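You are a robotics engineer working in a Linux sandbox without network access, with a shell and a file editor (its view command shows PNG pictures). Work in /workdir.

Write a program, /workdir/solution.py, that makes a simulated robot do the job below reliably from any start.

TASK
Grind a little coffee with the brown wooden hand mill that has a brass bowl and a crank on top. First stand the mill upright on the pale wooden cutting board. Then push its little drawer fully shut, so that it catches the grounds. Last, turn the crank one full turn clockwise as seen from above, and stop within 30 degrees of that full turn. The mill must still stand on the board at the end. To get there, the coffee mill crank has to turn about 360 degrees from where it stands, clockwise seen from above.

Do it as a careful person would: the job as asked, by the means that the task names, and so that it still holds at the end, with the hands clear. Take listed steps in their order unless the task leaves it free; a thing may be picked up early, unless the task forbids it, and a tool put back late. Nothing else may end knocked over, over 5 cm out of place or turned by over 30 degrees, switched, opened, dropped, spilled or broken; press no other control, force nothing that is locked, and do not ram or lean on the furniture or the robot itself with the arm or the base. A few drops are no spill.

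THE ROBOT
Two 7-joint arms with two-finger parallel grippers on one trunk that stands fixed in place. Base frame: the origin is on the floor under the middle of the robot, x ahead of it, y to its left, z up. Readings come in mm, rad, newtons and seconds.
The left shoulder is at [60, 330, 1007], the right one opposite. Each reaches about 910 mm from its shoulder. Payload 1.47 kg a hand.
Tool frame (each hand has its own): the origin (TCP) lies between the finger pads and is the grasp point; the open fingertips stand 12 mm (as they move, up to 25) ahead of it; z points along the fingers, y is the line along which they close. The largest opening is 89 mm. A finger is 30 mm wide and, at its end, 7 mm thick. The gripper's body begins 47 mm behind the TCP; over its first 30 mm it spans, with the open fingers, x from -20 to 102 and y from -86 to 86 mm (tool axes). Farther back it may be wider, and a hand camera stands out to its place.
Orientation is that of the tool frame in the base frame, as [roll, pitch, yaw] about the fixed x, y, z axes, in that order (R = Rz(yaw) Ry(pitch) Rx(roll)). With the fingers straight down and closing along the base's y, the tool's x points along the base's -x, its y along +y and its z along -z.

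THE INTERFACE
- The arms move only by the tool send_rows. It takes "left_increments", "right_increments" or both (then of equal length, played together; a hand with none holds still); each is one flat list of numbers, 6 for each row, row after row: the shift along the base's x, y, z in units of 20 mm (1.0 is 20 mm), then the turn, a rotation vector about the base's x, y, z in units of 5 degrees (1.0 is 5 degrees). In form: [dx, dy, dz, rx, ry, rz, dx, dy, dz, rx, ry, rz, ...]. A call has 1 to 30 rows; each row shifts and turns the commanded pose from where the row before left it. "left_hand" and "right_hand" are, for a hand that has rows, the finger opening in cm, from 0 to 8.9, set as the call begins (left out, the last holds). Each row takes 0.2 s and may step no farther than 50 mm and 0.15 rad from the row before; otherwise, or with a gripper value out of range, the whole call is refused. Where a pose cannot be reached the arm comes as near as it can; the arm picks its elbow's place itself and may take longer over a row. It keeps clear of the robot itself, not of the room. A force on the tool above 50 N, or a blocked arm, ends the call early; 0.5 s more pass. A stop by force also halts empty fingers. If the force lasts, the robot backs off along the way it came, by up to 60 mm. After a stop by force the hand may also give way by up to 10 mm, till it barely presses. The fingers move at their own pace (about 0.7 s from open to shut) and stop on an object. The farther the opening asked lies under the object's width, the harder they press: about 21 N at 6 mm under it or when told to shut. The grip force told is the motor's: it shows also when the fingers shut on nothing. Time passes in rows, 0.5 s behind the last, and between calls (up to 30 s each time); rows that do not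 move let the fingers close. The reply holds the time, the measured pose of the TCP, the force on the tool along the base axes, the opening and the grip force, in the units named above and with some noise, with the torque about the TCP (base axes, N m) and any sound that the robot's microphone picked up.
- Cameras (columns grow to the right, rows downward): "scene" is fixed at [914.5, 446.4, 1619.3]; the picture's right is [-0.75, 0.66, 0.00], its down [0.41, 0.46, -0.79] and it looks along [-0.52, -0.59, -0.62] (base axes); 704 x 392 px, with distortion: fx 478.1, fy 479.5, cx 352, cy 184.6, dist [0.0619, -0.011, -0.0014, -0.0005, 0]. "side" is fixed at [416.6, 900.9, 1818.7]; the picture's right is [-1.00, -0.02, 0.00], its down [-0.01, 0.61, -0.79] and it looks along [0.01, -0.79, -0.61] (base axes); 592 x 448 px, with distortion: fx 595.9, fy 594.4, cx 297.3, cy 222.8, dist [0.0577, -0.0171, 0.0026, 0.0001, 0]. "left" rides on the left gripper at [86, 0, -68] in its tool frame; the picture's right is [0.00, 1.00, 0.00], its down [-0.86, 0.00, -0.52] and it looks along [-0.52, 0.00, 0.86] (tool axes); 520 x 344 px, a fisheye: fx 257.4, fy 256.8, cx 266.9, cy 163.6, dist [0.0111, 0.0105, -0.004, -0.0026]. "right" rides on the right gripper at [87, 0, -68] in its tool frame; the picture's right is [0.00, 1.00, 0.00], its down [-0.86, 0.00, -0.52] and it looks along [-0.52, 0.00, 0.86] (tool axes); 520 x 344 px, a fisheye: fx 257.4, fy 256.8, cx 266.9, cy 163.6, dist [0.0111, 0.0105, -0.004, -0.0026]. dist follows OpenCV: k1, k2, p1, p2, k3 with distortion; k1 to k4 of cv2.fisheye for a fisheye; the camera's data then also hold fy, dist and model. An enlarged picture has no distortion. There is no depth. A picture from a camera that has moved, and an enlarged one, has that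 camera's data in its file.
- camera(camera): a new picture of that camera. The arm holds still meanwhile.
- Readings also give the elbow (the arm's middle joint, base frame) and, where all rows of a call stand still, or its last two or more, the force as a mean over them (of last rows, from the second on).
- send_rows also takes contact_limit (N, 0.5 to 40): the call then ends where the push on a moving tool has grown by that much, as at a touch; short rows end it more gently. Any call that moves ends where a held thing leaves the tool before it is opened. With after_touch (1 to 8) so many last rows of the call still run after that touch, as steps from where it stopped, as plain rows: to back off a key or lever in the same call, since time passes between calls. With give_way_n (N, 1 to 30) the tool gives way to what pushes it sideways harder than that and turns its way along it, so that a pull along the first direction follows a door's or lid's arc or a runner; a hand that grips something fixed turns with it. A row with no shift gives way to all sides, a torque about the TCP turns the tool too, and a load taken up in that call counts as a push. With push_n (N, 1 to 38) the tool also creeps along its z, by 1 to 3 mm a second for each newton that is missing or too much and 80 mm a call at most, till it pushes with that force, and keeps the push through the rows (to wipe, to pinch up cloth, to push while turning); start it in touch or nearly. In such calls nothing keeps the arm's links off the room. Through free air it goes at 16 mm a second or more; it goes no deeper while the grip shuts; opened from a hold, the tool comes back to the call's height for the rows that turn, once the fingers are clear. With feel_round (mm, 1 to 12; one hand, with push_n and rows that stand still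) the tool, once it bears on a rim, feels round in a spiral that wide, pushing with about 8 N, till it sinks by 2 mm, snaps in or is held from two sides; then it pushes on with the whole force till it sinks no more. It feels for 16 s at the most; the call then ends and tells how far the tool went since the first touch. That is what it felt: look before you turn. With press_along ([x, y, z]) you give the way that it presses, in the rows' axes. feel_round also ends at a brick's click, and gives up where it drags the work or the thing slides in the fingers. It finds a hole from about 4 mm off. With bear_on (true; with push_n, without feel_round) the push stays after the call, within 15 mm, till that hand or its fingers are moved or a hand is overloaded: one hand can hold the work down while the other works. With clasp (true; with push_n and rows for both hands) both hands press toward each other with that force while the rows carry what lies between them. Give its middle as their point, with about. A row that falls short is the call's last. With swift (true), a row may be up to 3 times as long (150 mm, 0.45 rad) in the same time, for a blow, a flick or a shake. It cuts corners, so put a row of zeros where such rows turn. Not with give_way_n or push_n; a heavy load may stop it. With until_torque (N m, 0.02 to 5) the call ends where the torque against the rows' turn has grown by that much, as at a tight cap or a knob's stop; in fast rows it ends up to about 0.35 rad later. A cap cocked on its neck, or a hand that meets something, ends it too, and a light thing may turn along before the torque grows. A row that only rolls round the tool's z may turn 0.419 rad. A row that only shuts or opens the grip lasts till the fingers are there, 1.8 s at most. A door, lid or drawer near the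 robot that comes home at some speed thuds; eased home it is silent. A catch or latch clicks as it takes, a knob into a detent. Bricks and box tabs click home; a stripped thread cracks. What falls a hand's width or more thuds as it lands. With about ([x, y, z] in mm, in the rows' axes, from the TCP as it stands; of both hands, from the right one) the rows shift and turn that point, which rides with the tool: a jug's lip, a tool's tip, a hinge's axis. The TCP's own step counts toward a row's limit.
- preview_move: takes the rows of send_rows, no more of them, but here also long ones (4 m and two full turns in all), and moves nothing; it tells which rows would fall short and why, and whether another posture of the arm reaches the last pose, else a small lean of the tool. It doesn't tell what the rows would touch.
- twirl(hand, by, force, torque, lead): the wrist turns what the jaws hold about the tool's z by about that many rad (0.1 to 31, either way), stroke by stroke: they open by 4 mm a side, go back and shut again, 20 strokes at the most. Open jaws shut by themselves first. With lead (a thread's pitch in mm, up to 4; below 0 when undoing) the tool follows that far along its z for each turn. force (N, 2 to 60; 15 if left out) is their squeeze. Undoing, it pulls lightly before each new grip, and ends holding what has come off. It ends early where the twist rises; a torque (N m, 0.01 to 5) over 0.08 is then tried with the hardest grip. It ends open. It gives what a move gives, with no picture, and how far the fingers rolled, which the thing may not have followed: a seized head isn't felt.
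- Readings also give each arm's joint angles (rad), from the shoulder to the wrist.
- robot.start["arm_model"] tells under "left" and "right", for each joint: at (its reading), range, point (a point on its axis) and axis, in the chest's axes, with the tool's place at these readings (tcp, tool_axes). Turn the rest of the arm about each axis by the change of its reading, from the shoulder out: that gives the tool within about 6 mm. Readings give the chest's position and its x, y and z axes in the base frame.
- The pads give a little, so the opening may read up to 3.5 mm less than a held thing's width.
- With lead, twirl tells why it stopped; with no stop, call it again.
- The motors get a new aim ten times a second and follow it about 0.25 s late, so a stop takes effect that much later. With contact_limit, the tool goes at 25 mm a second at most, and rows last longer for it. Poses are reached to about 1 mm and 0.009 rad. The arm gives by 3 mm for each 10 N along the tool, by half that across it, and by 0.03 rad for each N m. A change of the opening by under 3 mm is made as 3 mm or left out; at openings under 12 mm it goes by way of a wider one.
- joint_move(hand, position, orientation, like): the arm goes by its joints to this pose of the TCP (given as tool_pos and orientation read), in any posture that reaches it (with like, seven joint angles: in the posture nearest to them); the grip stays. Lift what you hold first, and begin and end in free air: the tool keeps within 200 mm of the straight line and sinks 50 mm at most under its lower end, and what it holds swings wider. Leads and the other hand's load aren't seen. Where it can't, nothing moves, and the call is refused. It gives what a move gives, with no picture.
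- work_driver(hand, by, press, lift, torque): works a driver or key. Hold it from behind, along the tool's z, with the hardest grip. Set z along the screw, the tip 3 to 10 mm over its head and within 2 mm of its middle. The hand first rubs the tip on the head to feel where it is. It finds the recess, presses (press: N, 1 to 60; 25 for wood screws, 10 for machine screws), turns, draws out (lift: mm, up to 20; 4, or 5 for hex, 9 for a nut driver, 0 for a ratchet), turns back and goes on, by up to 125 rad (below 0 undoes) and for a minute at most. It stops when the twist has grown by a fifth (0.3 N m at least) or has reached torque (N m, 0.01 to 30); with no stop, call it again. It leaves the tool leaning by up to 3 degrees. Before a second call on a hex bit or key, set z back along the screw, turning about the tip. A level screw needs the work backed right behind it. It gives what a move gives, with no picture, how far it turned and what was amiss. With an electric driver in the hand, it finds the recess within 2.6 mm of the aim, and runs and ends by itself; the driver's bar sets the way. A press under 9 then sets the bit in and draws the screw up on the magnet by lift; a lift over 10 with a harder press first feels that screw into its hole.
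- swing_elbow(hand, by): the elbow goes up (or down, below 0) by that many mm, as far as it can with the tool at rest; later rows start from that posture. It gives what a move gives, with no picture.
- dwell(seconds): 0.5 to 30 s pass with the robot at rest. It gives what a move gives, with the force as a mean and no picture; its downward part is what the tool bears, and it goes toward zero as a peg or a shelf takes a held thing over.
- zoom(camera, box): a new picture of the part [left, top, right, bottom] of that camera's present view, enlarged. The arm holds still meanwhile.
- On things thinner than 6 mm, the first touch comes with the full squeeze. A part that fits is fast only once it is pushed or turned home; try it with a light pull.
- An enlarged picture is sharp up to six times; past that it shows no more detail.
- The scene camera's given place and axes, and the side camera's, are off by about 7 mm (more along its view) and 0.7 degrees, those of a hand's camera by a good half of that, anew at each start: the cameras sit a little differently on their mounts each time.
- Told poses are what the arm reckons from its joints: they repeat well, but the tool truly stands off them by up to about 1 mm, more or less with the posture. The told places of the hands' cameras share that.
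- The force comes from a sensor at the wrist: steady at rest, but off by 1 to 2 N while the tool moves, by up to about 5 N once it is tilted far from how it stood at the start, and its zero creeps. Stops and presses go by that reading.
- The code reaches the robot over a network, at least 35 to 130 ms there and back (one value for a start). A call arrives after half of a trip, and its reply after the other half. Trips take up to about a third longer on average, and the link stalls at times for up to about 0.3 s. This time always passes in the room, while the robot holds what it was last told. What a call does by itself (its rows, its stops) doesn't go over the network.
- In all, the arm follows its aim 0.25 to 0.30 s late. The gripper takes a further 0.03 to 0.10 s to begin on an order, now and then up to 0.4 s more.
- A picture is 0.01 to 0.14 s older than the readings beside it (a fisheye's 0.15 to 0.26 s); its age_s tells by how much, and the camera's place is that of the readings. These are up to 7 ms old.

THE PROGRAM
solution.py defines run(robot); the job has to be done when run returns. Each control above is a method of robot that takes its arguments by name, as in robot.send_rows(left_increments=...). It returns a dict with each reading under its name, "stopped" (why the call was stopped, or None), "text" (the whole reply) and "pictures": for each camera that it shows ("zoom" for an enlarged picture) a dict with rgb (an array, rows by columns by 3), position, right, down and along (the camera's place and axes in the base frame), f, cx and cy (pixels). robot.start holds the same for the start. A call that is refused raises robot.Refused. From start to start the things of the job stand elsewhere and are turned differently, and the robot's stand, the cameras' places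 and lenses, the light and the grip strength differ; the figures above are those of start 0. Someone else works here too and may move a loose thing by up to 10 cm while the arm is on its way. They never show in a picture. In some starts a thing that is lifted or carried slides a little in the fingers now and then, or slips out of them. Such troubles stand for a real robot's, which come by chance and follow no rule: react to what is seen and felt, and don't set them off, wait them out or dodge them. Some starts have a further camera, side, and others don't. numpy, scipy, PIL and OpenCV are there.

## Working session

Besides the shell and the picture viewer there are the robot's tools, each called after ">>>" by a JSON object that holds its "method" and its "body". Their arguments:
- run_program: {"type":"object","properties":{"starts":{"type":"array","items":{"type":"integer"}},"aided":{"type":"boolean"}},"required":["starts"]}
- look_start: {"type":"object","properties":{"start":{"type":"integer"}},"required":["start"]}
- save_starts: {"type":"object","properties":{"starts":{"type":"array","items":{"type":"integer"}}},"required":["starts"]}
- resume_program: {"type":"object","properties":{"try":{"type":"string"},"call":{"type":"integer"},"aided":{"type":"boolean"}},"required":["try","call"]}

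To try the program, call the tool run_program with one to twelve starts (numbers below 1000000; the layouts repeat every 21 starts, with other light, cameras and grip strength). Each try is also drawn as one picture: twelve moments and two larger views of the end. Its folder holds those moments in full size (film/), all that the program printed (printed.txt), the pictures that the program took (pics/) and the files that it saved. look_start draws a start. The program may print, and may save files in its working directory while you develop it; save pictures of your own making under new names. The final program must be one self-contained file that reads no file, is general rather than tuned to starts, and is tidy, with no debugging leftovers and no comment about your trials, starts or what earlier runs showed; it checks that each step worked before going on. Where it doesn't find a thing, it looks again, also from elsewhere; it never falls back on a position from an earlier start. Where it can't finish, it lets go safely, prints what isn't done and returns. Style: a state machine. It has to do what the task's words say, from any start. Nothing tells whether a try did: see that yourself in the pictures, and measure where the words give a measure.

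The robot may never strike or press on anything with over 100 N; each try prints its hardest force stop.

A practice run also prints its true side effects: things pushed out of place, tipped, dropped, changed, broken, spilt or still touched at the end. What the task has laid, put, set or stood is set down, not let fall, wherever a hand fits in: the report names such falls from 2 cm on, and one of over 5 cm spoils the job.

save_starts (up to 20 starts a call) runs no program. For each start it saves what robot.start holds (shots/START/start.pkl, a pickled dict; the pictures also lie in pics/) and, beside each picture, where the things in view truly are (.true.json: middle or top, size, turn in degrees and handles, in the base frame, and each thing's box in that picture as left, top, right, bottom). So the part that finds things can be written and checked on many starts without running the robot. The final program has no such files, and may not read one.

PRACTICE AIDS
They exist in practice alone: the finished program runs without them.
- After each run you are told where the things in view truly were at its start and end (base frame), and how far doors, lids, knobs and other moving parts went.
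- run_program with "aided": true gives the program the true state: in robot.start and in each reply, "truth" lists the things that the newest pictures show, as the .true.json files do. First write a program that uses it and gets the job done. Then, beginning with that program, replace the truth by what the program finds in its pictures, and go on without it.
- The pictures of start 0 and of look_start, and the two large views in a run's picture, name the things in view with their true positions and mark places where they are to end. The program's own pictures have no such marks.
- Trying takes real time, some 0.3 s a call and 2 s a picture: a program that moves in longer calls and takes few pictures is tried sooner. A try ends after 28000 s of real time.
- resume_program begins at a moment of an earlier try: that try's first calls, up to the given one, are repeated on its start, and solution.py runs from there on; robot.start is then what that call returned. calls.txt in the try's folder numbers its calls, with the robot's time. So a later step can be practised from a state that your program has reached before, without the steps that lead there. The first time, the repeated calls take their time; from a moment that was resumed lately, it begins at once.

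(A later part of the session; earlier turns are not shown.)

```bash
cd /workdir; cat src/c_plan.py
```

```text
# ---------------------------------------------------------------- planning

PINCH_OPENING = 32.0
PINCH_STANDOFF = 45.0
SHIFT_Z = WORKTOP_Z + 6
CARRY_Z = WORKTOP_Z + BOARD_THICKNESS + 11
DRAWER_STANDOFF = 20.0
BRACE_STANDOFF = 25.0
REGRASP_COST = 8.0
UNBRACED_COST = 14.0
WRIST = np.array([[0.0, 0.0, -260.0]])


class Kinematics:
    """One arm's joints, to judge beforehand how comfortably it reaches a pose."""

    def __init__(self, start, hand):
        model = start["arm_model"][hand]
        chest = make_pose(start["chest position"], np.transpose(start["chest axes"]))
        self.readings = np.array(model["at"])
        self.points = apply(chest, np.array(model["point"]))
        self.axes = unit(model["axis"]) @ chest[:3, :3].T
        self.tool = chest @ make_pose(model["tcp"], np.transpose(model["tool_axes"]))
        self.shoulder = self.points[0]

    def bearing(self, points):
        return np.arctan2(points[..., 1] - self.shoulder[1], points[..., 0] - self.shoulder[0])

    def forward(self, joints):
        """The tool's poses, and how each joint shifts (per 300 mm) and turns them."""
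        frame = np.tile(np.eye(4), (len(joints), 1, 1))
        step = frame.copy()
        points, axes = [], []
        for point, axis, angle in zip(self.points, self.axes, (joints - self.readings).T):
            points.append(frame[:, :3, :3] @ point + frame[:, :3, 3])
            axes.append(frame[:, :3, :3] @ axis)
            step[:, :3, :3] = turn(np.outer(angle, axis))
            step[:, :3, 3] = point - step[:, :3, :3] @ point
            frame = frame @ step
        tool = frame @ self.tool
        effects = np.concatenate([np.cross(axes, tool[:, :3, 3] - points) / 300, axes], -1)
        return tool, effects.transpose(1, 2, 0)

    def postures(self, poses):
        """Joint angles with the elbow up, and whether they reach the poses."""
        joints = np.tile([0, 0.3, 0, 1.5, 0, 1.2, 0], (len(poses), 1))
        joints[:, 0] = self.bearing(poses[:, :3, 3]) * self.axes[0, 2]
        tool, _ = self.forward(joints)
        roll = tool[:, :3, :3].transpose(0, 2, 1) @ poses[:, :3, :3]
        joints[:, 6] = -np.arctan2(roll[:, 1, 0] - roll[:, 0, 1], roll[:, 0, 0] + roll[:, 1, 1])
        for _ in range(12):
            tool, effects = self.forward(joints)
            effects[:, :, 2] = 0
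            twist = Rotation.from_matrix(poses[:, :3, :3] @ tool[:, :3, :3].transpose(0, 2, 1)).as_rotvec()
            miss = np.hstack([(poses - tool)[:, :3, 3] / 300, twist])
            back = effects.transpose(0, 2, 1)
            step = (back @ np.linalg.solve(effects @ back + 2e-3 * np.eye(6), miss[..., None]))[..., 0]
            joints += step / np.maximum(1, np.abs(step).max(1, keepdims=True) / 0.5)
        return wrap(joints), np.linalg.norm(miss, axis=1) < 0.005

    def strain(self, poses):
        """0 for an easy pose, 3 at the end of a joint's useful range, infinite beyond; and the wrist's roll."""
        poses = np.asarray(poses)
        joints, reached = self.postures(poses.reshape(-1, 4, 4))
        elbow, forearm, wrist, roll = joints[:, 3:].T
        loads = np.array([ramp(elbow, 1.15, 0.6), ramp(elbow, 2.2, 2.7), ramp(np.abs(forearm), 0.6, 1.6),
                          ramp(wrist, 0.7, 0.25), ramp(np.abs(roll), 1.6, 2.8)])
        strain = np.where(reached & (loads < 1).all(0), 3 * (loads ** 2).sum(0), np.inf)
        return strain.reshape(poses.shape[:-2]), roll.reshape(poses.shape[:-2])

    def path_strain(self, paths):
        """The worst strain along each path; infinite if the wrist would have to roll past its stop."""
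        strain, roll = self.strain(paths)
        return np.where(np.abs(np.diff(roll)).max(-1) < np.pi, strain.max(-1), np.inf)

    def viewpoint(self, target, back=170.0, height=310.0):
        """A pose from which the hand's camera looks down on this spot of the worktop."""
        azimuth = self.bearing(target)
        position = target - back * heading(azimuth)
        return make_pose((*position[:2], WORKTOP_Z + height), tool_axes(azimuth, 40 * DEG))


def gaps(poses, opening, points):
    """For each tool pose, how near the fingers and how near the rest of the hand come to the points."""
    poses = np.asarray(poses)
    local = (points - poses[..., None, :3, 3]) @ poses[..., :3, :3]
    return [distance_to(blocks(np.eye(4), opening), local).min(-1) for blocks in (finger_blocks, palm_blocks)]


def clear_way(arm, obstacles, far, near, opening):
    """Three poses from high over the mill to near it, the middle one chosen to keep clear and in reach."""
    backs = [-heading(arm.bearing(near[:3, 3])), -near[:3, 2] * [1, 1, 0]]
    ways = [[far, shifted(near, rise * UP + draw), near]
            for rise, draw in product((5, 40, 80, 140, 200), (0, 50 * backs[0], 80 * backs[1]))]

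    def cost(way):
        poses = subdivide(way, 15, 0.15)
        gap = np.minimum(*gaps(poses, opening, obstacles))
        length = sum(np.linalg.norm(difference(a, b)[0]) for a, b in zip(way, way[1:]))
        return (20 * ramp(min(gap[-1], 30) - gap.min(), 0, 25) + ramp(gap, 40, 0).sum() / 4
                + min(arm.path_strain(poses), 12) + length / 100)

    return min(ways, key=cost)


def hand_cost(worktop, poses):
    """The price of having the hand at these poses, for how near it comes to other things."""
    points = apply_each(poses, HAND_POINTS)
    room = np.where(points[..., 2] < WORKTOP_Z + 120, worktop.clearance(points), np.inf).min(-1)
    return np.where(room > 5, 2 * ramp(room, 30, 5), np.inf)


def fingertips_on(spot, direction, axes):
    """The tool's pose at which its shut fingertips, coming this way, first touch the spot."""
    tips = np.array(list(product((-15, 15), (-7.5, 7.5), [SHUT_TIP]))) @ axes.T
    lead = tips @ direction
    weights = np.exp((lead - lead.max()) / 2)
    contact = weights @ tips / weights.sum()
    return make_pose(spot - contact - direction * (lead.max() - contact @ direction), axes)


def drawer_pushes(mill):
    """Tool poses, in the mill's frame, with the fingertips on the pull of the shut drawer; and their costs."""
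    options = np.array(list(product(np.arange(-80, 81, 20), (25, 35, 45, 55, 65), np.arange(-90, 91, 45)))) * DEG
    pull = np.array([0, -BOX_HALF - PULL_LENGTH, PULL_Z])
    poses = np.array([fingertips_on(pull, np.array([0, 1, 0]), tool_axes(np.pi / 2 + aside, tilt, roll))
                      for aside, tilt, roll in options])
    _, palm = gaps(poses, 0.0, unapply(mill.pose, replace(mill, drawer=0.0).hull()))
    costs = np.sum(((options - [0, 0.9, 0]) / [1.2, 0.6, 2]) ** 2, axis=1) + 2 * ramp(palm, 20, 8)
    usable = (palm > 8) & (apply_each(poses, HAND_POINTS)[..., 2].min(1) > 3)
    return poses[usable], costs[usable]


def box_braces(mill):
    """Tool poses, in the mill's frame, with the fingertips on a corner of the box's top; and their costs."""
    options = np.array(list(product(range(45, 360, 90), range(-75, 76, 25), (35, 45, 55, 65), (-90, 0, 90)))) * DEG
    poses = np.array([fingertips_on(heading(corner) * (64 if roll else 70) + UP * BOX_TOP, -UP,
                                    tool_axes(corner + np.pi + aside, tilt, roll))
                      for corner, aside, tilt, roll in options])
    raised = make_pose(UP * BRACE_STANDOFF) @ poses
    gap = np.min(gaps([poses, raised], 0.0, unapply(mill.pose, mill.hull(but=("box",)))), axis=(0, 1))
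    costs = ((options[:, 2] - 0.7) / 0.7) ** 2 + 2 * ramp(gap, 14, 4)
    return poses[gap > 4], costs[gap > 4]


@dataclass
class Closing:
    """A way to shut the drawer: one hand pushes it while the other, if it can, holds the mill down."""
    hand: str
    push: np.ndarray    # tool poses in the mill's frame
    brace: np.ndarray
    cost: float


def cheapest(arm, worktop, mill, choices, offset, count=40):
    """The easiest of these tool poses, each to be reached from the offset; with both ends of each way."""
    poses, costs = choices
    paths = mill.pose @ np.stack([make_pose(offset) @ poses, poses], 1)
    costs = costs + hand_cost(worktop, paths).max(1) + arm.path_strain(paths)
    return [(poses[i], paths[i], costs[i]) for i in np.argsort(costs)[:count] if np.isfinite(costs[i])]


def plan_closing(arms, worktop, mill, pushes, braces):
    """The easiest way to shut the drawer of the mill as it stands, or None."""
    closings = []
    for hand in HANDS:
        holds = cheapest(arms[OTHER[hand]], worktop, mill, braces, UP * BRACE_STANDOFF)
        for push, stroke, cost in cheapest(arms[hand], worktop, mill, pushes, (0, -mill.drawer - DRAWER_STANDOFF, 0), 15):
            closings.append(Closing(hand, push, None, cost + UNBRACED_COST))
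            if holds:
                holding = np.array([path[1] for _, path, _ in holds])
                hands_apart = np.minimum(*gaps(holding, 0.0, apply_each(stroke, HAND_POINTS).reshape(-1, 3)))
                wrists_apart = (apply(stroke[1], WRIST) - apply_each(holding, WRIST))[:, 0, 1] * SIDE[hand]
                crowding = np.maximum(ramp(hands_apart, 90, 40), ramp(wrists_apart, 280, 170))
                closings += [Closing(hand, push, brace, cost + extra + 4 * crowded)
                             for (brace, _, extra), crowded in zip(holds, crowding) if crowded < 1]
    return min(closings, key=lambda closing: closing.cost, default=None)


def crank_pushes(arm, mill, angles, sense, gap=0.0):
    """Tool poses with the shut fingers behind the knob at each angle (sense 1: clockwise), and the strain."""
    tilts = np.arange(15, 66, 2.5) * DEG

    def on_circle(angle, tilt):
        spot = apply(mill.pose, CRANK_RADIUS * heading(angle) + UP * 194)
        axes = tool_axes(arm.bearing(spot), tilt)
        below = 194 - (CRANK_TOP + 12) - 15 * np.sin(tilt)
        return make_pose(spot + axes[:, 2] * (below / np.cos(tilt) - SHUT_TIP), axes)

    lags = sense * np.arange(10, 50, 0.5) * DEG
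    poses, strains = [], []
    for angle in angles:
        strain = arm.strain([on_circle(angle + 0.35 * sense, tilt) for tilt in tilts])[0] + ((tilts - 0.4) / 0.45) ** 2
        tilt = tilts[strain.argmin()]
        behind = [on_circle(angle + lag, tilt) for lag in lags]
        clear = np.minimum(*gaps(behind, 0.0, replace(mill, crank=angle).knob())) > gap
        poses.append(behind[np.argmax(clear)])
        strains.append(strain.min())
    return poses, max(strains)


def rim_pinch(bearing, lean, flip):
    """The tool's pose, in the mill's frame, that pinches the bowl's wall at this bearing."""
    outward = heading(bearing)
    up_wall = UP * np.cos(BOWL_SLOPE) + outward * np.sin(BOWL_SLOPE)
    across = outward * np.cos(BOWL_SLOPE) - UP * np.sin(BOWL_SLOPE)
    axes = np.column_stack([np.cross(up_wall, across), across, -up_wall]) @ turn((0, lean, 0)) @ turn(UP * flip)
    depth = 28 - 13 * abs(np.sin(lean))
    on_wall = outward * (RIM_RADIUS - 1.5 - 4 * np.sin(lean) ** 2) + UP * RIM_Z - 8 * up_wall
    return make_pose(on_wall + axes[:, 2] * ((depth - 8) / np.cos(lean) - SHUT_TIP), axes)


def outward_of(pinch):
    return unit(pinch[:3, 1] * [1, 1, 0]) * np.sign(pinch[:2, 1] @ pinch[:2, 3])


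def off_rim(pinch, distance):
    """The pinch (in the mill's frame) drawn back along the bowl's wall."""
    return shifted(pinch, distance * (UP * np.cos(BOWL_SLOPE) + outward_of(pinch) * np.sin(BOWL_SLOPE)))


def sag_cost(pinch):
    """The price of letting the mill hang freely in this pinch: it tips if the fingers lean along the rim."""
    return 1.5 * abs(pinch[:3, 2] @ np.cross(UP, outward_of(pinch)) / np.sin(10 * DEG)) ** 3


def rim_pinches(mill, failed):
    """The pinches that keep clear of the crank and the crossbar; and their costs, higher if they have failed."""
    options = np.array(list(product(np.arange(0, 360, 15), np.arange(-40, 41, 10), (0, 180)))) * DEG
    pinches = np.array([rim_pinch(*option) for option in options])
    ways = [[off_rim(pinch, distance) for distance in np.linspace(0, PINCH_STANDOFF, 4)] for pinch in pinches]
    gap = np.min(gaps(ways, PINCH_OPENING, unapply(mill.pose, mill.hull(but=("bowl",)))), axis=(0, 2))
    costs = 2 * (options[:, 1] / (40 * DEG)) ** 2 + 2 * ramp(gap, 14, 5)
    for pinch in failed:
        costs += 2 * np.isclose(pinches, pinch).all((1, 2))
    return pinches[gap > 5], costs[gap > 5]


def pinch_strains(arm, places, pinches):
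    """For each place of the mill and each pinch, the strain of taking hold or letting go there."""
    ways = np.array([[pinch, off_rim(pinch, PINCH_STANDOFF)] for pinch in pinches])
    return arm.path_strain(np.asarray(places)[:, None, None] @ ways)


@dataclass
class Transfer:
    """A way to move the mill in one grip."""
    hand: str
    pinch: np.ndarray   # the tool's pose in the mill's frame
    route: np.ndarray   # the mill's poses on the way
    goal: np.ndarray    # its pose once set down
    low: bool           # whether it stays just over the worktop, where it cannot tip far
    cost: float


def route_between(mill, goal, spin, bulge):
    """The mill's poses along a curve that bulges toward the robot, while it turns by spin."""
    s = np.linspace(0, 1, 17)
    eased = s * s * (3 - 2 * s)
    positions = mill.foot + np.outer(eased, goal[:3, 3] - mill.foot) - np.outer(4 * s * (1 - s), (bulge, 0, 0))
    return np.array([level_pose((x, y, SHIFT_Z), mill.yaw + spin * e) for (x, y, _), e in zip(positions, eased)])


def place_cost(worktop, mill, poses):
    """The price of having the mill at these poses: near other things, or near the worktop's edge."""
    return (10 * ramp(worktop.clearance(apply_each(poses, mill.footprint())).min(-1), 35, 0) ** 2
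            + 10 * ramp(poses[..., 0, 3] - worktop.edge, 65, 20) ** 2)


def board_goals(arms, worktop, mill, board):
    """Places on the board, square with it, and the cost of the work that remains at each."""
    pushes, braces = drawer_pushes(mill), box_braces(mill)
    goals = []
    for quarter in range(4):
        middle = board.pose @ level_pose((0, 0, 0), quarter * np.pi / 2)
        work = 0.0
        if mill.drawer > 4 * DRAWER_SHUT:
            closing = plan_closing(arms, worktop, replace(mill, pose=middle), pushes, braces)
            work = 4 * REGRASP_COST if closing is None else closing.cost
        for along in (0, -18, 18):
            pose = shifted(middle, along * board.pose[:3, 1])
            reach = min(np.linalg.norm((pose[:3, 3] - arm.shoulder)[:2]) for arm in arms.values())
            goals.append((pose, work + 2 * ramp(reach, 680, 800) + abs(along) / 12 + place_cost(worktop, mill, pose)))
    return goals


def relay_goals(arms, worktop, mill, board, finals, pinches):
    """Places beside the board where the mill can be taken anew, and the cost of what remains from each."""
    side = np.sign(mill.foot[1] - board.middle[1])
    spots = product(worktop.edge + np.array([65, 100, 135]), board.middle[1] + side * np.arange(150, 440, 40))
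    places = np.array([level_pose((*spot, WORKTOP_Z), yaw) for spot, yaw in product(spots, np.arange(12) * np.pi / 6)])
    places = places[board.gap(apply_each(places, mill.footprint())).min(1) > 12]
    ends, work = map(np.array, zip(*finals))
    spins = np.array([[np.linalg.norm(difference(place, end)[1]) for end in ends] for place in places])
    lengths = np.linalg.norm(places[:, None, :3, 3] - ends[:, :3, 3], axis=-1)
    poses, costs = pinches
    costs = costs + [sag_cost(pinch) for pinch in poses]
    steady = costs < 5
    lifts = 2 * REGRASP_COST + 3 * spins
    for arm in arms.values() if steady.any() else ():
        strains = np.maximum(pinch_strains(arm, places, poses[steady])[:, None], pinch_strains(arm, ends, poses[steady]))
        lifts = np.minimum(lifts, (strains + costs[steady]).min(-1) + 0.4 * spins)
    remaining = REGRASP_COST + (lifts + work + lengths / 150).min(1) + place_cost(worktop, mill, places)
    return list(zip(places, remaining))


def transfers_to(arms, worktop, mill, board, goals, hand, pinches):
    """The best few transfers by this hand."""
    arm = arms[hand]
    pinches, costs = pinches
    taking = pinch_strains(arm, [mill.pose], pinches)[0]
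    pinches, costs, taking = (values[np.isfinite(taking)] for values in (pinches, costs, taking))
    if not len(pinches):
        return []
    ends, remaining = map(np.array, zip(*goals))
    sags = np.array([sag_cost(pinch) for pinch in pinches])
    strains = np.maximum(taking, pinch_strains(arm, ends, pinches))
    totals = costs + strains + remaining[:, None] + np.outer(ends[:, 2, 3] > SHIFT_Z, sags)
    transfers = []
    for g, p in zip(*np.unravel_index(np.argsort(totals, axis=None)[:40], totals.shape)):
        if not np.isfinite(totals[g, p]):
            break
        short = wrap(difference(mill.pose, ends[g])[1][2])
        for spin in (short, short - np.copysign(2 * np.pi, short)):
            bulges = np.array([0, 30, 60, 100, -30])
            routes = np.array([route_between(mill, ends[g], spin, bulge) for bulge in bulges])
            low = board.gap(apply_each(routes, mill.footprint())).min((1, 2)) > 8
            routes[~low, :, 2, 3] = CARRY_Z
            risks = place_cost(worktop, mill, routes)
            risks = np.maximum(risks - np.maximum(risks[:, :1], risks[:, -1:]), 0).max(1) + risks.mean(1)
            risks += np.abs(bulges) / 200 + ~low * sags[p]
            best = risks.argmin()
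            strain = max(arm.path_strain(routes[best] @ pinches[p]), strains[g, p])
            cost = costs[p] + strain + risks[best] + remaining[g] + 0.4 * abs(spin)
            transfers.append(Transfer(hand, pinches[p], routes[best], ends[g], low[best], cost))
    return [transfer for transfer in transfers if np.isfinite(transfer.cost)]


def plan_transfer(arms, worktop, mill, board, grips, pinches):
    """The best transfer toward the board, or None.

    grips gives the pinches that each hand may use for it, pinches those that a later grip may use.
    """
    def transfers(goals):
        return [t for hand in grips for t in transfers_to(arms, worktop, mill, board, goals, hand, grips[hand])]

    finals = board_goals(arms, worktop, mill, board)
    found = transfers(finals)
    if min([t.cost for t in found], default=np.inf) > REGRASP_COST + min(cost for _, cost in finals):
        found += transfers(relay_goals(arms, worktop, mill, board, finals, pinches))
    return min(found, key=lambda transfer: transfer.cost, default=None)
```

```bash
cd /workdir; cat src/d_job.py
```

```text
# ---------------------------------------------------------------- the robot

def side_pose(hand, x, y, z, azimuth, tilt):
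    """A pose given for the left hand, mirrored for the right one."""
    return make_pose((x, SIDE[hand] * y, z), tool_axes(SIDE[hand] * azimuth * DEG, tilt * DEG))


class Body:
    """The robot's arms, grippers and hand cameras, with their latest readings."""

    def __init__(self, robot):
        self.robot = robot
        self.readings = dict(robot.start)
        self.arms = {hand: Kinematics(robot.start, hand) for hand in HANDS}
        self.mounts = {hand: np.zeros(6) for hand in HANDS}
        self.worktop_colours = dict.fromkeys(HANDS)
        self.first_views = {hand: View(robot.start["pictures"][hand], self.pose(hand)) for hand in HANDS}

    def call(self, control, **arguments):
        reply = getattr(self.robot, control)(**arguments)
        self.readings.update(reply)
        return reply

    def pose(self, hand):
        axes = Rotation.from_euler("xyz", self.readings[hand + "_orientation"]).as_matrix()
        return make_pose(self.readings[hand + "_tool_pos"], axes)

    def opening(self, hand):
        return self.readings[hand + "_width"]

    def upward_force(self, hand):
        return self.call("dwell", seconds=0.5)[hand + "_wrist_force"][2]

    def is_at(self, hand, pose, tolerance=6.0):
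        shift, twist = difference(self.pose(hand), pose)
        return np.linalg.norm(shift) < tolerance and np.linalg.norm(twist) < tolerance / 100

    def rows(self, hand, poses, step):
        poses = [self.pose(hand), *subdivide([self.pose(hand), *poses], step, min(step / 200, 0.14))]
        steps = [difference(a, b) for a, b in zip(poses, poses[1:])]
        return np.array([[*shift / 20, *twist / (5 * DEG)] for shift, twist in steps])

    def follow(self, hand, poses, step=30.0, **options):
        """Move through the poses in straight rows; tells whether the hand got to the last unstopped."""
        rows = self.rows(hand, poses, step)
        for first in range(0, len(rows), 30):
            increments = {hand + "_increments": rows[first:first + 30].ravel().tolist()}
            if self.call("send_rows", **increments, **options)["stopped"]:
                return False
        return self.is_at(hand, poses[-1])

    def swing(self, hand, pose):
        """Go through free air, high over the worktop, into the arm's easiest posture for this pose."""
        if self.is_at(hand, pose):
            return
        posture = self.arms[hand].postures(pose[None])[0][0]
        try:
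            self.call("joint_move", hand=hand, position=pose[:3, 3].tolist(), like=posture.tolist(),
                      orientation=Rotation.from_matrix(pose[:3, :3]).as_euler("xyz").tolist())
        except self.robot.Refused:
            self.follow(hand, [pose])

    def set_opening(self, hand, opening):
        self.call("send_rows", **{hand + "_increments": [0.0] * 18, hand + "_hand": opening / 10})

    def bear_down(self, hand, force):
        self.call("send_rows", **{hand + "_increments": [0.0] * 48}, push_n=force, press_along=[0, 0, -1], bear_on=True)

    def look(self, hand, at=None):
        """A picture from this hand; enlarged around the points `at`, if they fill little of it."""
        tool, first = self.pose(hand), self.first_views[hand]
        picture = None
        if at is not None:
            pixels = first.project(apply(first.tool, unapply(tool, at)))
            size = np.array(first.colour.shape[1::-1])
            low, high = np.clip([pixels.min(0) - 12, pixels.max(0) + 12], 0, size).astype(int)
            if (high - low).min() > 40 and (high - low).max() < 330:
                picture = self.call("zoom", camera=hand, box=[*low.tolist(), *high.tolist()])["pictures"]["zoom"]
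        if picture is None:
            picture = self.call("camera", camera=hand)["pictures"][hand]
        far, opening = self.pose(OTHER[hand]), self.opening(OTHER[hand])
        parts = (finger_blocks(tool, self.opening(hand)) + palm_blocks(tool, self.opening(hand))[:4]
                 + finger_blocks(far, opening) + palm_blocks(far, opening))
        return View(picture, tool, self.mounts[hand], parts, self.worktop_colours[hand])

    def overview(self, hand):
        """A picture of the whole worktop, which also tells how the camera sits and how it renders colour."""
        self.worktop_colours[hand] = None
        view = self.look(hand)
        mount, support = calibrate_mount([self.first_views[hand], view])
        if support > 0.7:
            self.mounts[hand] = mount
        self.worktop_colours[hand] = view.worktop
        return View(view.picture, view.tool, self.mounts[hand], view.robot_parts, view.worktop)


# ---------------------------------------------------------------- the job

# Poses of the left hand (x, y, z, azimuth and tilt in degrees) from which the worktop is searched.
OVERVIEWS = ((520, 190, 1290, 0, 40), (570, 170, 1350, 0, 45), (500, 330, 1290, 0, 45), (440, 170, 1330, 0, 55))
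LOOKOUT = (400, 430, 1290, -30, 55)

PINCHED = (2.5, 18.0)
BRACE_FORCE = 20.0
CRANK_TOLERANCE = 8 * DEG


class State(Enum):
    SURVEY = auto()
    INSPECT = auto()
    DECIDE = auto()
    REACH = auto()
    LIFT = auto()
    CARRY = auto()
    SET_DOWN = auto()
    LET_GO = auto()
    BRACE = auto()
    SHUT_DRAWER = auto()
    UNBRACE = auto()
    TURN_CRANK = auto()
    FINISH = auto()
    DONE = auto()


MOST_VISITS = {State.SURVEY: 8, State.REACH: 12, State.BRACE: 8, State.TURN_CRANK: 8}


class Stuck(Exception):
    """The job cannot be carried on."""


class Job:
    def __init__(self, robot):
        self.body = Body(robot)
        self.hand = "left"
        self.mill = self.board = self.worktop = self.transfer = self.closing = None
        self.held = None        # the mill's pose in the tool's frame while it is gripped
        self.bracing = None     # the hand that holds the mill down
        self.failed_pinches = []
        self.first_crank = None
        self.pushed_round = 0.0     # how far clockwise the crank should have gone by now
        self.drawer_pushes = 0
        self.drawer_seen_home = False

    def run(self):
        state, visits = State.SURVEY, Counter()
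        try:
            while state is not State.DONE:
                visits[state] += 1
                if visits[state] > MOST_VISITS.get(state, 60):
                    raise Stuck(f"too many tries at {state.name}")
                state = getattr(self, state.name.lower())()
        except (Stuck, self.body.robot.Refused) as reason:
            self.give_up(reason)

    # what is known

    @property
    def turned(self):
        """How far the crank is seen to have gone clockwise."""
        if self.mill is None:
            return 0.0
        return self.pushed_round + wrap(self.first_crank - self.mill.crank - self.pushed_round)

    def on_board(self):
        return self.board.overhang(self.mill) < 8 and self.mill.tilt < 3 * DEG

    def drawer_is_shut(self):
        return self.drawer_seen_home and self.mill.drawer < 4 * DRAWER_SHUT

    def crank_to_go(self):
        return 2 * np.pi - self.turned

    def around_mill(self, margin):
        return Block(self.mill.pose, (-margin, -margin, 0), (margin, margin, 150)).points()

    def adopt(self, mill):
        """Take this finding of the mill; tells whether it stands about as it was thought to."""
        if mill is None:
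            return False
        former, self.mill = self.mill, mill
        shift, twist = difference(former.pose, mill.pose)
        return (np.linalg.norm(shift) < 12 and np.linalg.norm(twist) < 8 * DEG
                and abs(wrap(mill.crank - former.crank)) < 20 * DEG)

    def look_at_mill(self, *hands):
        return [self.body.look(hand, self.around_mill(100)) for hand in hands]

    def mill_stayed(self):
        return self.adopt(confirm_mill(self.look_at_mill(self.hand), self.mill))

    # moving about the mill

    def viewpoint(self):
        """Where the working hand begins and ends each task."""
        if self.bracing == OTHER[self.hand]:
            return side_pose(self.hand, *LOOKOUT)
        return self.body.arms[self.hand].viewpoint(self.mill.foot)

    def take_over(self, hand):
        """Bring this hand over the mill, and the other out of its way."""
        self.hand = hand
        self.body.swing(OTHER[hand], side_pose(OTHER[hand], *LOOKOUT))
        self.body.swing(hand, self.viewpoint())

    def way_to(self, near):
        """Poses from the viewpoint to one near the mill that keep clear of the mill and the other hand."""
        obstacles = np.concatenate([self.mill.hull(), apply(self.body.pose(OTHER[self.hand]), HAND_POINTS)])
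        return clear_way(self.body.arms[self.hand], obstacles, self.viewpoint(), near, self.body.opening(self.hand))

    def withdraw(self, *first):
        """Back to the viewpoint, by way of these poses."""
        if first:
            self.body.follow(self.hand, first, 10)
        self.body.follow(self.hand, self.way_to(self.body.pose(self.hand))[-2::-1])
        return State.INSPECT

    def approach(self, near):
        """Go to a pose (in the mill's frame) close to it; tells whether the mill is still there."""
        way = self.way_to(self.mill.pose @ near)
        return self.body.follow(self.hand, way[1:], contact_limit=8) and self.mill_stayed()

    # states

    def survey(self):
        for overview in OVERVIEWS:
            for hand in HANDS:
                self.body.swing(hand, side_pose(hand, *overview))
                if self.body.opening(hand) < FULL_OPENING - 1:
                    self.body.set_opening(hand, FULL_OPENING)
            views = [self.body.overview(hand) for hand in HANDS]
            rough, _ = mill_at(views, rim_places(views, WORKTOP_Z)[0], self.mill)
            board = find_board(views, rough.solids())
            mill = board and find_mill(views, board, rough)
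            if mill:
                if self.mill is None:
                    self.first_crank = mill.crank
                self.mill, self.board, self.worktop = mill, board, Worktop(views, mill, board)
                return State.DECIDE
        raise Stuck("the mill or the board was not found")

    def inspect(self):
        self.take_over(self.hand)
        view = self.body.look(self.hand, self.around_mill(125))
        mill = find_mill([view], self.board, self.mill)
        if mill is None:
            return State.SURVEY
        self.mill = mill
        if np.linalg.norm(mill.foot - self.board.middle) < 100:
            board = find_board([view], mill.solids(), self.board)
            if board is None:
                return State.SURVEY
            self.board = board
        return State.DECIDE

    def decide(self):
        if not self.on_board():
            return State.REACH
        if not self.drawer_is_shut():
            return State.BRACE
        if abs(self.crank_to_go()) > CRANK_TOLERANCE:
            return State.TURN_CRANK
        return State.FINISH

    def reach(self):
        """Choose how to move the mill, and bring the open fingers to either side of its bowl's wall."""
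        pinches = rim_pinches(self.mill, self.failed_pinches)
        self.transfer = plan_transfer(self.body.arms, self.worktop, self.mill, self.board,
                                      dict.fromkeys(HANDS, pinches), pinches)
        if self.transfer is None:
            raise Stuck("no way to carry the mill to the board is in reach")
        self.take_over(self.transfer.hand)
        if not self.mill_stayed():
            return State.INSPECT
        self.body.set_opening(self.hand, PINCH_OPENING)
        standoff = off_rim(self.transfer.pinch, PINCH_STANDOFF)
        if not self.approach(standoff):
            return self.withdraw()
        poses = [self.mill.pose @ standoff, self.mill.pose @ self.transfer.pinch]
        if not (self.body.follow(self.hand, poses, 4, contact_limit=5) and self.mill_stayed()):
            return self.withdraw(poses[0])
        return State.LIFT

    def is_pinching(self):
        return PINCHED[0] < self.body.opening(self.hand) < PINCHED[1]

    def lift(self):
        body, hand = self.body, self.hand
        body.set_opening(hand, 0.0)
        self.held = np.linalg.inv(body.pose(hand)) @ self.mill.pose
        if not self.is_pinching():
            return self.abandon_grip()
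        raised = shifted(self.transfer.route[0], UP * (2 if self.transfer.low else 4))
        body.follow(hand, [shifted(body.pose(hand), UP * (raised[2, 3] - self.mill.foot[2]))], 3)
        return State.CARRY

    def abandon_grip(self):
        self.failed_pinches.append(self.transfer.pinch)
        return State.SET_DOWN

    def sees_held_mill(self, views):
        """Find how the mill hangs in the fingers; tells whether it is still held well."""
        tool = self.body.pose(self.hand)
        mill = find_held_mill(views, replace(self.mill, pose=tool @ self.held), tool)
        if mill is None:
            return False
        self.mill = replace(self.mill, pose=mill.pose)
        self.held = np.linalg.inv(tool) @ mill.pose
        shift, twist = difference(self.transfer.pinch, np.linalg.inv(self.held))
        return np.linalg.norm(shift) < 16 and np.linalg.norm(twist) < 15 * DEG

    def carry(self):
        """Check the grip and the board, then move the mill one stretch along its route."""
        body, hand = self.body, self.hand
        views = [body.look(hand), body.look(OTHER[hand], Block(self.board.pose, (-170, -190, 0), (170, 190, 0)).points())]
        self.mill = replace(self.mill, pose=body.pose(hand) @ self.held)
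        if not (self.is_pinching() and (self.transfer.low or self.sees_held_mill(views[:1]))):
            return self.abandon_grip()
        board = find_board(views, self.mill.solids(), self.board)
        if board is not None and board is not self.board:
            self.board = board
            grip = {hand: (np.linalg.inv(self.held)[None], np.zeros(1))}
            transfer = plan_transfer(body.arms, self.worktop, self.mill, board, grip, rim_pinches(self.mill, ()))
            if transfer is None:
                return State.SET_DOWN
            self.transfer = replace(transfer, pinch=self.transfer.pinch)
        route = self.transfer.route
        if not len(route):
            return State.SET_DOWN
        lengths = np.cumsum(np.linalg.norm(np.diff(route[:, :3, 3], axis=0), axis=1))
        count = 1 + np.searchsorted(lengths, 130, side="right")
        self.transfer.route = route[count:]
        if body.follow(hand, route[:count] @ np.linalg.inv(self.held), 10):
            return State.CARRY
        return self.abandon_grip()

    def set_down(self):
        """Lower the mill until what is under it takes all its weight."""
        body, hand = self.body, self.hand
        if PINCHED[0] < body.opening(hand):
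            if not len(self.transfer.route):
                body.follow(hand, [shifted(self.transfer.goal, 6 * UP) @ np.linalg.inv(self.held)], 3, contact_limit=5)
            foot = (body.pose(hand) @ self.held)[:3, 3]
            body.follow(hand, [shifted(body.pose(hand), UP * (WORKTOP_Z - 3 - foot[2]))], 1, contact_limit=10)
            self.mill = replace(self.mill, pose=body.pose(hand) @ self.held)
        return State.LET_GO

    def let_go(self):
        self.body.set_opening(self.hand, PINCH_OPENING)
        pinch, self.held = np.linalg.inv(self.held), None
        return self.withdraw(self.body.pose(self.hand) @ np.linalg.inv(pinch) @ off_rim(pinch, PINCH_STANDOFF))

    def brace(self):
        """Choose how to shut the drawer, and hold the mill down with the hand that will not push."""
        body = self.body
        self.closing = plan_closing(body.arms, self.worktop, self.mill, drawer_pushes(self.mill), box_braces(self.mill))
        if self.closing is None:
            return State.REACH
        hand = self.closing.hand if self.closing.brace is None else OTHER[self.closing.hand]
        self.take_over(hand)
        if not self.mill_stayed():
            return State.INSPECT
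        if self.closing.brace is None:
            return State.SHUT_DRAWER
        body.set_opening(hand, 0.0)
        standoff = shifted(self.closing.brace, UP * BRACE_STANDOFF)
        if not self.approach(standoff):
            return self.withdraw()
        above, touch = self.mill.pose @ standoff, self.mill.pose @ self.closing.brace
        body.follow(hand, [above, shifted(touch, -9 * UP)], 2, contact_limit=4)
        if not body.is_at(hand, touch, 7):
            return self.withdraw(above)
        body.bear_down(hand, BRACE_FORCE)
        self.bracing, self.hand = hand, self.closing.hand
        return State.SHUT_DRAWER

    def shut_drawer(self):
        """Push the pull until the drawer meets its stop, then look at it from close by."""
        body, hand, push = self.body, self.hand, self.closing.push
        body.set_opening(hand, 0.0)
        standoff = shifted(push, (0, -self.mill.drawer - DRAWER_STANDOFF, 0))
        if self.approach(standoff):
            self.drawer_pushes += 1
            beyond = 6.0 if self.bracing else 3.0
            nearly, home = shifted(push, (0, -8, 0)), shifted(push, (0, beyond, 0))
            body.follow(hand, [self.mill.pose @ standoff, self.mill.pose @ nearly], 4, contact_limit=20)
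            body.follow(hand, [self.mill.pose @ home], 1, contact_limit=7)
            self.mill = replace(self.mill, drawer=0.0)
            body.follow(hand, [self.mill.pose @ shifted(push, (0, -2 * DRAWER_STANDOFF, 0))], 10)
            self.drawer_seen_home = self.mill_stayed() and self.mill.drawer < DRAWER_SHUT * min(self.drawer_pushes, 2)
        self.withdraw()
        return State.UNBRACE

    def unbrace(self):
        if self.bracing is None:
            return State.INSPECT
        self.hand, self.bracing = self.bracing, None
        above = shifted(self.body.pose(self.hand), UP * BRACE_STANDOFF)
        self.body.follow(self.hand, [above], 10)    # this much is used up in taking the push off
        return self.withdraw(above)

    def turn_crank(self):
        """Push the knob round with the shut fingers, and look at it after each quarter turn."""
        body, arms = self.body, self.body.arms
        round_angles = np.arange(8) * np.pi / 4
        strains = {hand: crank_pushes(arms[hand], self.mill, round_angles, 1)[1] - (hand == self.hand) for hand in HANDS}
        hand = min(HANDS, key=strains.get)
        if hand != self.hand or not body.is_at(hand, self.viewpoint(), 30):
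            self.hand = hand
            return State.INSPECT
        body.set_opening(hand, 0.0)
        sense = np.sign(self.crank_to_go())

        def behind_knob():
            return crank_pushes(arms[hand], self.mill, [self.mill.crank], sense, 12)[0][0]

        if not self.approach(np.linalg.inv(self.mill.pose) @ shifted(behind_knob(), 45 * UP)):
            return self.withdraw()
        going = body.follow(hand, [shifted(behind_knob(), 45 * UP), behind_knob()], 5, contact_limit=5)
        while going and sense * self.crank_to_go() > CRANK_TOLERANCE:
            stroke = self.crank_to_go() if abs(self.crank_to_go()) < 110 * DEG else sense * np.pi / 2
            angles = self.mill.crank - stroke * np.linspace(0, 1, 2 + int(abs(stroke) / (10 * DEG)))
            going = body.follow(hand, crank_pushes(arms[hand], self.mill, angles, sense)[0], 5, contact_limit=12)
            self.pushed_round = self.turned + stroke
            self.mill = replace(self.mill, crank=angles[-1])
            going = self.adopt(find_mill(self.look_at_mill(*HANDS), self.board, self.mill)) and going
        clear = behind_knob()
        if not body.is_at(hand, clear, 25):
            clear = body.pose(hand)
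        return self.withdraw(clear, shifted(clear, 45 * UP))

    def finish(self):
        self.body.swing(self.hand, side_pose(self.hand, *LOOKOUT))
        print(f"The mill stands on the board with its drawer shut; the crank went {self.turned / DEG:.0f} degrees.")
        return State.DONE

    def give_up(self, reason):
        try:
            if self.held is not None:
                self.set_down()
                self.let_go()
            elif self.mill is not None:
                self.withdraw()
                self.unbrace()
        except self.body.robot.Refused:
            print("The hand could not be drawn back.")
        known = self.mill is not None
        steps = {"standing the mill on the board": known and self.on_board(),
                 "shutting the drawer": known and self.drawer_is_shut(),
                 "turning the crank once": abs(self.crank_to_go()) < 25 * DEG}
        print(f"Stopped: {reason}. Not done: {', '.join(step for step, done in steps.items() if not done) or 'nothing'}.")


def run(robot):
    Job(robot).run()
```

```bash
cd /workdir; cat dbg.py build.sh t8.py tv.py sl.py lg.sh last.sh t4.py; ls runs | head -80; cat runs/014_start13/printed.txt | tail -30
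```

```text
# ================= debugging (never in the final file)
import pickle, time, warnings
np.set_printoptions(precision=1, suppress=True, linewidth=200)
GUIDED = @GUIDED@
LOG = open('log.txt', 'w'); TRUTH = {}; LOOKS = []; SUMMARY = []; CUR = ['']; LAST = {}
def log(*a): print(*a, file=LOG, flush=True)
def true_mill():
    if 'hand coffee mill' not in TRUTH: return None
    m = TRUTH['hand coffee mill']
    return np.array([*m['centre'][:2], m['foot_top_z'][0], m['yaw'], m.get('tilt') or 0, TRUTH.get('coffee mill drawer', {}).get('now', np.nan), TRUTH.get('coffee mill crank', {}).get('now', np.nan)], float)
def tm():
    t = true_mill(); return Mill(level_pose(t[:3], t[3] * DEG), t[5], -t[6] * DEG)
def mvec(m): return np.array([*m.foot, m.yaw / DEG, m.tilt / DEG, m.drawer, -m.crank / DEG])
def mdiff(m):
    t = true_mill()
    if t is None or m is None: return None
    d = mvec(m) - t; d[[3, 6]] = (d[[3, 6]] + 180) % 360 - 180
    return d
_call = Body.call
def call(self, control, **a):
    r = _call(self, control, **a); self.n = getattr(self, 'n', 0) + 1
    for t in r.get('truth') or []: TRUTH[t['name']] = t
    if control in ('send_rows', 'joint_move'):
        h = a.get('hand') or ('left' if 'left_increments' in a else 'right')
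        log(f'  #{self.n} {control[:5]} {h} n={len(a.get(h + "_increments", [])) // 6} t={r["time"]:.0f} p', np.array(r[h + '_tool_pos']), 'F', np.array(r[h + '_wrist_force']), 'Fo', np.array(r[OTHER[h] + '_wrist_force']), 'w', r[h + '_width'], r[h + '_finger_force'], 'q', np.array(r[h + '_joint angles']), (r['stopped'] or '')[:70], [l for l in r['text'].split('\n') if 'ound' in l or 'short' in l] or '')
    if control == 'dwell': log(f'  #{self.n} dwell', r['left_wrist_force'], r['right_wrist_force'])
    return r
Body.call = call
_look = Body.look
def look(self, hand, at=None):
    v = _look(self, hand, at); v.id = len(LOOKS)
    LOOKS.append(dict(hand=hand, picture=v.picture, tool=v.tool, mount=self.mounts[hand], parts=[(b.pose, b.low, b.high) for b in v.robot_parts], worktop=v.worktop, truth=dict(TRUTH), n=self.n, state=CUR[0], uses=[]))
    return v
Body.look = look
_over = Body.overview
def overview(self, hand):
    v = _over(self, hand); v.id = len(LOOKS) - 1; LOOKS[-1]['mount'] = self.mounts[hand]; return v
Body.overview = overview
_follow = Body.follow
def follow(self, hand, poses, step=30.0, **o):
    ok = _follow(self, hand, poses, step, **o)
    if not ok: d = difference(self.pose(hand), poses[-1]); log('  follow False, rest', d[0], d[1] / DEG)
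    return ok
Body.follow = follow
SUP = []
def pack(x):
    if isinstance(x, Mill): return ('mill', x.pose, x.drawer, x.crank)
    if isinstance(x, Board): return ('board', x.pose)
    return x if isinstance(x, np.ndarray) else None
def use(kind, views, *args): LOOKS[views[-1].id]['uses'].append((kind, [v.id for v in views], [pack(a) for a in args]))
_fm = fit_mill
def fit_mill(*a, **k):
    r = _fm(*a, **k); SUP.append(round(r[1], 2)); return r
def judged(kind, f):
    def g(views, *a):
        SUP.clear(); m = f(views, *a); d = mdiff(m); use(kind, views, *a); t = true_mill()
        log(f' look{len(LOOKS) - 1} {kind}', None if m is None else mvec(m), 'err', d, SUP, '' if m is not None else t)
        tol = [4, 4, 4, 3, 3, 6, 10] if kind != 'held' else [8, 8, 12, 4, 3, 99, 999]
        bad = m is None or (d is not None and (np.abs(d) > tol).any())
        if bad: SUMMARY.append(f'{"no" if m is None else "err"}{len(LOOKS) - 1}')
        if kind == 'held' and t is not None and t[4] > 2: SUMMARY.append(f'tilt{t[4]:.0f}')
        if GUIDED and bad and t is not None and t[4] < 3: return tm()
        return m
    return g
find_mill, confirm_mill, find_held_mill = judged('find', find_mill), judged('confirm', confirm_mill), judged('held', find_held_mill)
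_fb = fit_board
def fit_board(views, board, solids):
    r = _fb(views, board, solids); SUP.append(round(r[1], 2)); return r
_findb = find_board
def find_board(views, solids, former=None):
    SUP.clear(); b = _findb(views, solids, former); t = TRUTH.get('fruit board'); use('board', views, former, LAST['job'].mill)
    e = None if b is None or t is None else np.r_[b.middle[:2] - t['centre'][:2], (b.yaw / DEG - t['yaw'] + 90) % 180 - 90]
    log(f' look{len(LOOKS) - 1} board', None if b is None else (b.middle[:2], round(b.yaw / DEG)), 'err', e, SUP, 'same' if b is former else 'NEW')
    bad = b is None or (e is not None and (np.abs(e) > [5, 5, 3]).any())
    if bad: SUMMARY.append(f'{"noboard" if b is None else "errboard"}{len(LOOKS) - 1}')
    elif former is not None and b is not former: SUMMARY.append('boardmoved')
    if GUIDED and bad and t is not None:
        b = Board(level_pose((*t['centre'][:2], 944), t['yaw'] * DEG))
        if former is not None and np.linalg.norm(former.middle - b.middle) < 6: return former
    return b
_plan = plan_transfer
def plan_transfer(*a):
    t = _plan(*a)
    if t is not None:
        p = t.pinch; out = outward_of(p)
        log(f" plan {t.hand} cost {t.cost:.1f} bearing {np.arctan2(out[1], out[0]) / DEG % 360:.0f} lean {np.arcsin(p[:3, 2] @ np.cross(UP, out)) / DEG:.0f} {'low' if t.low else 'high'} goal {t.goal[:3, 3].round()} yaw {np.arctan2(t.goal[1, 0], t.goal[0, 0]) / DEG:.0f}")
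    return t
def _wrap(name):
    f = getattr(Job, name)
    def g(self):
        CUR[0] = name; log(name.upper(), self.hand, f'turned {self.turned / DEG:.0f}')
        if name not in ('decide', 'inspect', 'let_go', 'carry', 'set_down', 'unbrace', 'finish'): SUMMARY.append(name[:2].upper())
        return f(self)
    setattr(Job, name, g)
for _s in State:
    if _s is not State.DONE: _wrap(_s.name.lower())
def run(robot):
    job = LAST['job'] = Job(robot)
    try: job.run()
    finally:
        pickle.dump(LOOKS, open('looks.pkl', 'wb'))
        print(' '.join(SUMMARY), '| overhang', job.mill and round(job.board.overhang(job.mill), 1))
#!/bin/bash
# build.sh [final|guided] : concatenates src into solution.py; without "final" the debug hooks are appended
cat src/a_base.py src/b_vision.py src/c_plan.py src/d_job.py > solution.py
G=False; [ "$1" = guided ] && G=True
[ "$1" = final ] || sed "s/@GUIDED@/$G/" dbg.py >> solution.py
python -m py_compile solution.py
from tv import *
def unpack(a):
    if isinstance(a,tuple): return Mill(a[1],a[2],a[3]) if a[0]=='mill' else Board(a[1])
    return a
def cases(runs,kinds,maxlook=45):
    for run in runs:
        L=pickle.load(open(f'{run}/looks.pkl','rb'))[:maxlook]
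        def view(i):
            l=L[i]; v=View(l['picture'],l['tool'],l['mount'],[Block(*p) for p in l['parts']],l['worktop']); v.state=l['state']; v.hand=l['hand']; v.id=i; return v
        for i,l in enumerate(L):
            for kind,ids,args in l['uses']:
                if kind in kinds: yield run,kind,[view(j) for j in ids],[unpack(a) for a in args],l['truth']
RUNS=sorted(glob.glob('runs/01[234]_*'))
import pickle,sys,time,glob
exec(open('src/a_base.py').read()+open('src/b_vision.py').read()+open('src/c_plan.py').read())
np.set_printoptions(precision=2,suppress=True,linewidth=200)
from mont import mont
def tool(st,h): return make_pose(st[h+'_tool_pos'],Rotation.from_euler('xyz',st[h+'_orientation']).as_matrix())
def draw(view,sets,sc=2,crop=None):
    im=cv2.resize((255*(view.picture['rgb'][...,::-1]/255.)**.7).astype(np.uint8),None,fx=sc,fy=sc,interpolation=cv2.INTER_CUBIC)
    for pts,col in sets:
        for u in (view.project(pts)+.5)*sc-.5: cv2.circle(im,(int(u[0]*16),int(u[1]*16)),20,col,-1,cv2.LINE_AA,4)
    if crop is not None:
        c=(view.project(crop[0])*sc).astype(int); r=crop[1]; im=im[max(0,c[1]-r):c[1]+r,max(0,c[0]-r):c[0]+r]
    return im
def truemill(T):
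    m=T['hand coffee mill']; return Mill(level_pose((*m['centre'][:2],m['foot_top_z'][0]),m['yaw']*DEG),T['coffee mill drawer']['now'],-T['coffee mill crank']['now']*DEG)
def merr(m,t): return np.r_[m.foot-t.foot,wrap(m.yaw-t.yaw)/DEG,m.tilt/DEG,m.drawer-t.drawer,wrap(m.crank-t.crank)/DEG]
def load7():
    for s,(st,V,T,mounts) in enumerate(pickle.load(open('c7.pkl','rb'))):
        views=[View(v['pic'],make_pose(*v['pose']),mounts[v['h']],finger_blocks(make_pose(*v['pose']),89)+palm_blocks(make_pose(*v['pose']),89)[:4]) for v in V]
        views[2].worktop=views[1].worktop; views[3].worktop=views[0].worktop
        yield s,st,views,T
def looks(run):
    L=pickle.load(open(f'{run}/looks.pkl','rb')); out=[]
    for l in L:
        v=View(l['picture'],l['tool'],l['mount'],[Block(*p) for p in l['parts']],l['worktop']); v.truth=l['truth']; v.state=l['state']; v.hand=l['hand']; out.append(v)
    return out
def trueboard(T):
    tb=T['fruit board']; return Board(level_pose((*tb['centre'][:2],944),tb['yaw']*DEG))
def wire(v,m): e=m.edges()[:,0]; return (e[v.shows(e,m.solids())],(0,255,0))
# sl.py RUN:idx ... : montage of looks with true wireframe
from t8 import *
ims=[];names=[]
for a in sys.argv[1:]:
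    run,i=a.split(':'); run=glob.glob(f'runs/{run}')[0]; l=pickle.load(open(f'{run}/looks.pkl','rb'))[int(i)]
    v=View(l['picture'],l['tool'],l['mount'],[Block(*p) for p in l['parts']],l['worktop'])
    ims.append(draw(v,[wire(v,truemill(l['truth']))] if l['truth'] else [],2)); names.append(f"{a} {l['state']} {l['hand']}")
mont(ims,'v/a.png',min(3,len(ims)),560,430,names)
#!/bin/bash
# lg.sh RUN PATTERN N : N log lines from the first match on, shortened
grep -v "DECIDE" $1/log.txt | sed -n "/$2/,\$p" | sed 's/ q \[[^]]*\]//; s/ Fo \[[^]]*\]//; s/  */ /g; s/\[ /[/g; s/stopped in row \([0-9]*\).*/STOP\1/; s/array//' | head -${3:-40} | cut -c1-170
#!/bin/bash
# usage: last.sh [start] -> dir of the newest run
ls -d runs/*_start${1:-*} | tail -1
from tv import *
import json
class FakeTop:
    def __init__(s,edge): s.edge=edge
    def clearance(s,p): return np.maximum(s.edge+255-p[...,0],0)
EDGE={0:554,1:557,2:557,3:557,4:506,5:554,6:608,7:506,8:506,9:557,10:557}
def scene(s):
    st=pickle.load(open(f'shots/{s}/start.pkl','rb')); T={}
    for f in glob.glob(f'shots/{s}/pics/*.true.json'):
        for t in json.load(open(f))['things']: T[t['name']]=t
    b=trueboard(T)
    vs=[View(st["pictures"][h],tool(st,h)) for h in HANDS]
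    return st,truemill(T),b,FakeTop(EDGE.get(s) or round((Worktop(vs,truemill(T),b).edge-6)/50)*50+6)
def desc(t,m):
    p=t.pinch; out=outward_of(p); tang=np.cross(UP,out)
    return f"{t.hand[0]} c{t.cost:.1f} b{np.arctan2(out[1],out[0])/DEG%360:.0f} l{np.arcsin(p[:3,2]@tang)/DEG:.0f} spin {np.sum(wrap(np.diff(np.arctan2(t.route[:,1,0],t.route[:,0,0]))))/DEG:.0f} {'low' if t.low else 'HI'} -> {t.goal[:2,3].round()} yaw {np.arctan2(t.goal[1,0],t.goal[0,0])/DEG:.0f}"
def pdesc(p,m):
    if p is None: return 'NONE'
    w=m.pose@p; return f"at{p[:2,3].round()} az{np.arctan2(w[1,2],w[0,2])/DEG:.0f} t{np.arccos(-w[2,2])/DEG:.0f} r{np.arctan2(-w[2,1],w[2,0])/DEG:.0f}"
def one(s):
    st,m,b,W=scene(s%21); arms={h:Kinematics(st,h) for h in HANDS}
    if s>=21:
        rng=np.random.default_rng(s); a=rng.uniform(0,6.28); d=heading(a)*rng.uniform(40,100)
        if s%2: m=replace(m,pose=shifted(m.pose,d)); m.pose[0,3]=np.clip(m.pose[0,3],W.edge+55,W.edge+200)
        else: b=Board(shifted(b.pose,d)); b.pose[0,3]=np.clip(b.pose[0,3],W.edge+55,W.edge+200)
    out=f'{s} e{W.edge} {m.foot[:2].round()} {round(m.yaw/DEG)} B{b.middle[:2].round()}'; t=time.time()
    for k in range(4):
        P=rim_pinches(m,[]); T=plan_transfer(arms,W,m,b,{h:P for h in HANDS},P)
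        if T is None: return out+' NO PLAN'
        out+=' | '+desc(T,m); m=replace(m,pose=T.goal)
        if T.goal[2,3]>940: break
    c=plan_closing(arms,W,m,drawer_pushes(m),box_braces(m))
    out+='\n      '+('NO CLOSING' if c is None else f'push {c.hand} c{c.cost:.1f} {pdesc(c.push,m)} brace {pdesc(c.brace,m)}')
    return out+f" crank {[round(float(crank_pushes(arms[h],m,np.arange(0,6.28,.8),1)[1]),1) for h in HANDS]} {time.time()-t:.0f}s"
if __name__=='__main__':
    from multiprocessing import Pool
    for o in Pool(4).imap(one,range(int(sys.argv[1]),int(sys.argv[2]))): print(o,flush=True)
003_start0
003_start1
004_start0
005_start7
006_start7
007_start0
007_start1
007_start10
007_start2
007_start3
007_start4
007_start5
007_start6
007_start7
007_start8
007_start9
008_start7
009_start0
009_start1
009_start7
010_start0
010_start112
010_start133
010_start28
010_start49
010_start7
010_start70
010_start91
011_start133
012_start0
012_start1
013_start10
013_start11
013_start12
013_start2
013_start3
013_start4
013_start5
013_start6
013_start8
013_start9
014_start13
014_start14
014_start15
014_start16
014_start17
014_start18
014_start19
014_start20
Stopped: too many tries at CARRY. Not done: standing the mill on the board, shutting the drawer, turning the crank once.
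SU RE LI boardmoved boardmoved boardmoved boardmoved boardmoved boardmoved boardmoved boardmoved boardmoved boardmoved boardmoved boardmoved boardmoved boardmoved boardmoved boardmoved boardmoved boardmoved boardmoved boardmoved boardmoved boardmoved boardmoved boardmoved boardmoved boardmoved boardmoved boardmoved boardmoved boardmoved boardmoved boardmoved boardmoved boardmoved boardmoved boardmoved boardmoved boardmoved boardmoved boardmoved boardmoved boardmoved boardmoved boardmoved boardmoved boardmoved boardmoved boardmoved boardmoved boardmoved boardmoved boardmoved boardmoved boardmoved boardmoved boardmoved boardmoved boardmoved boardmoved boardmoved | overhang 212.8
```

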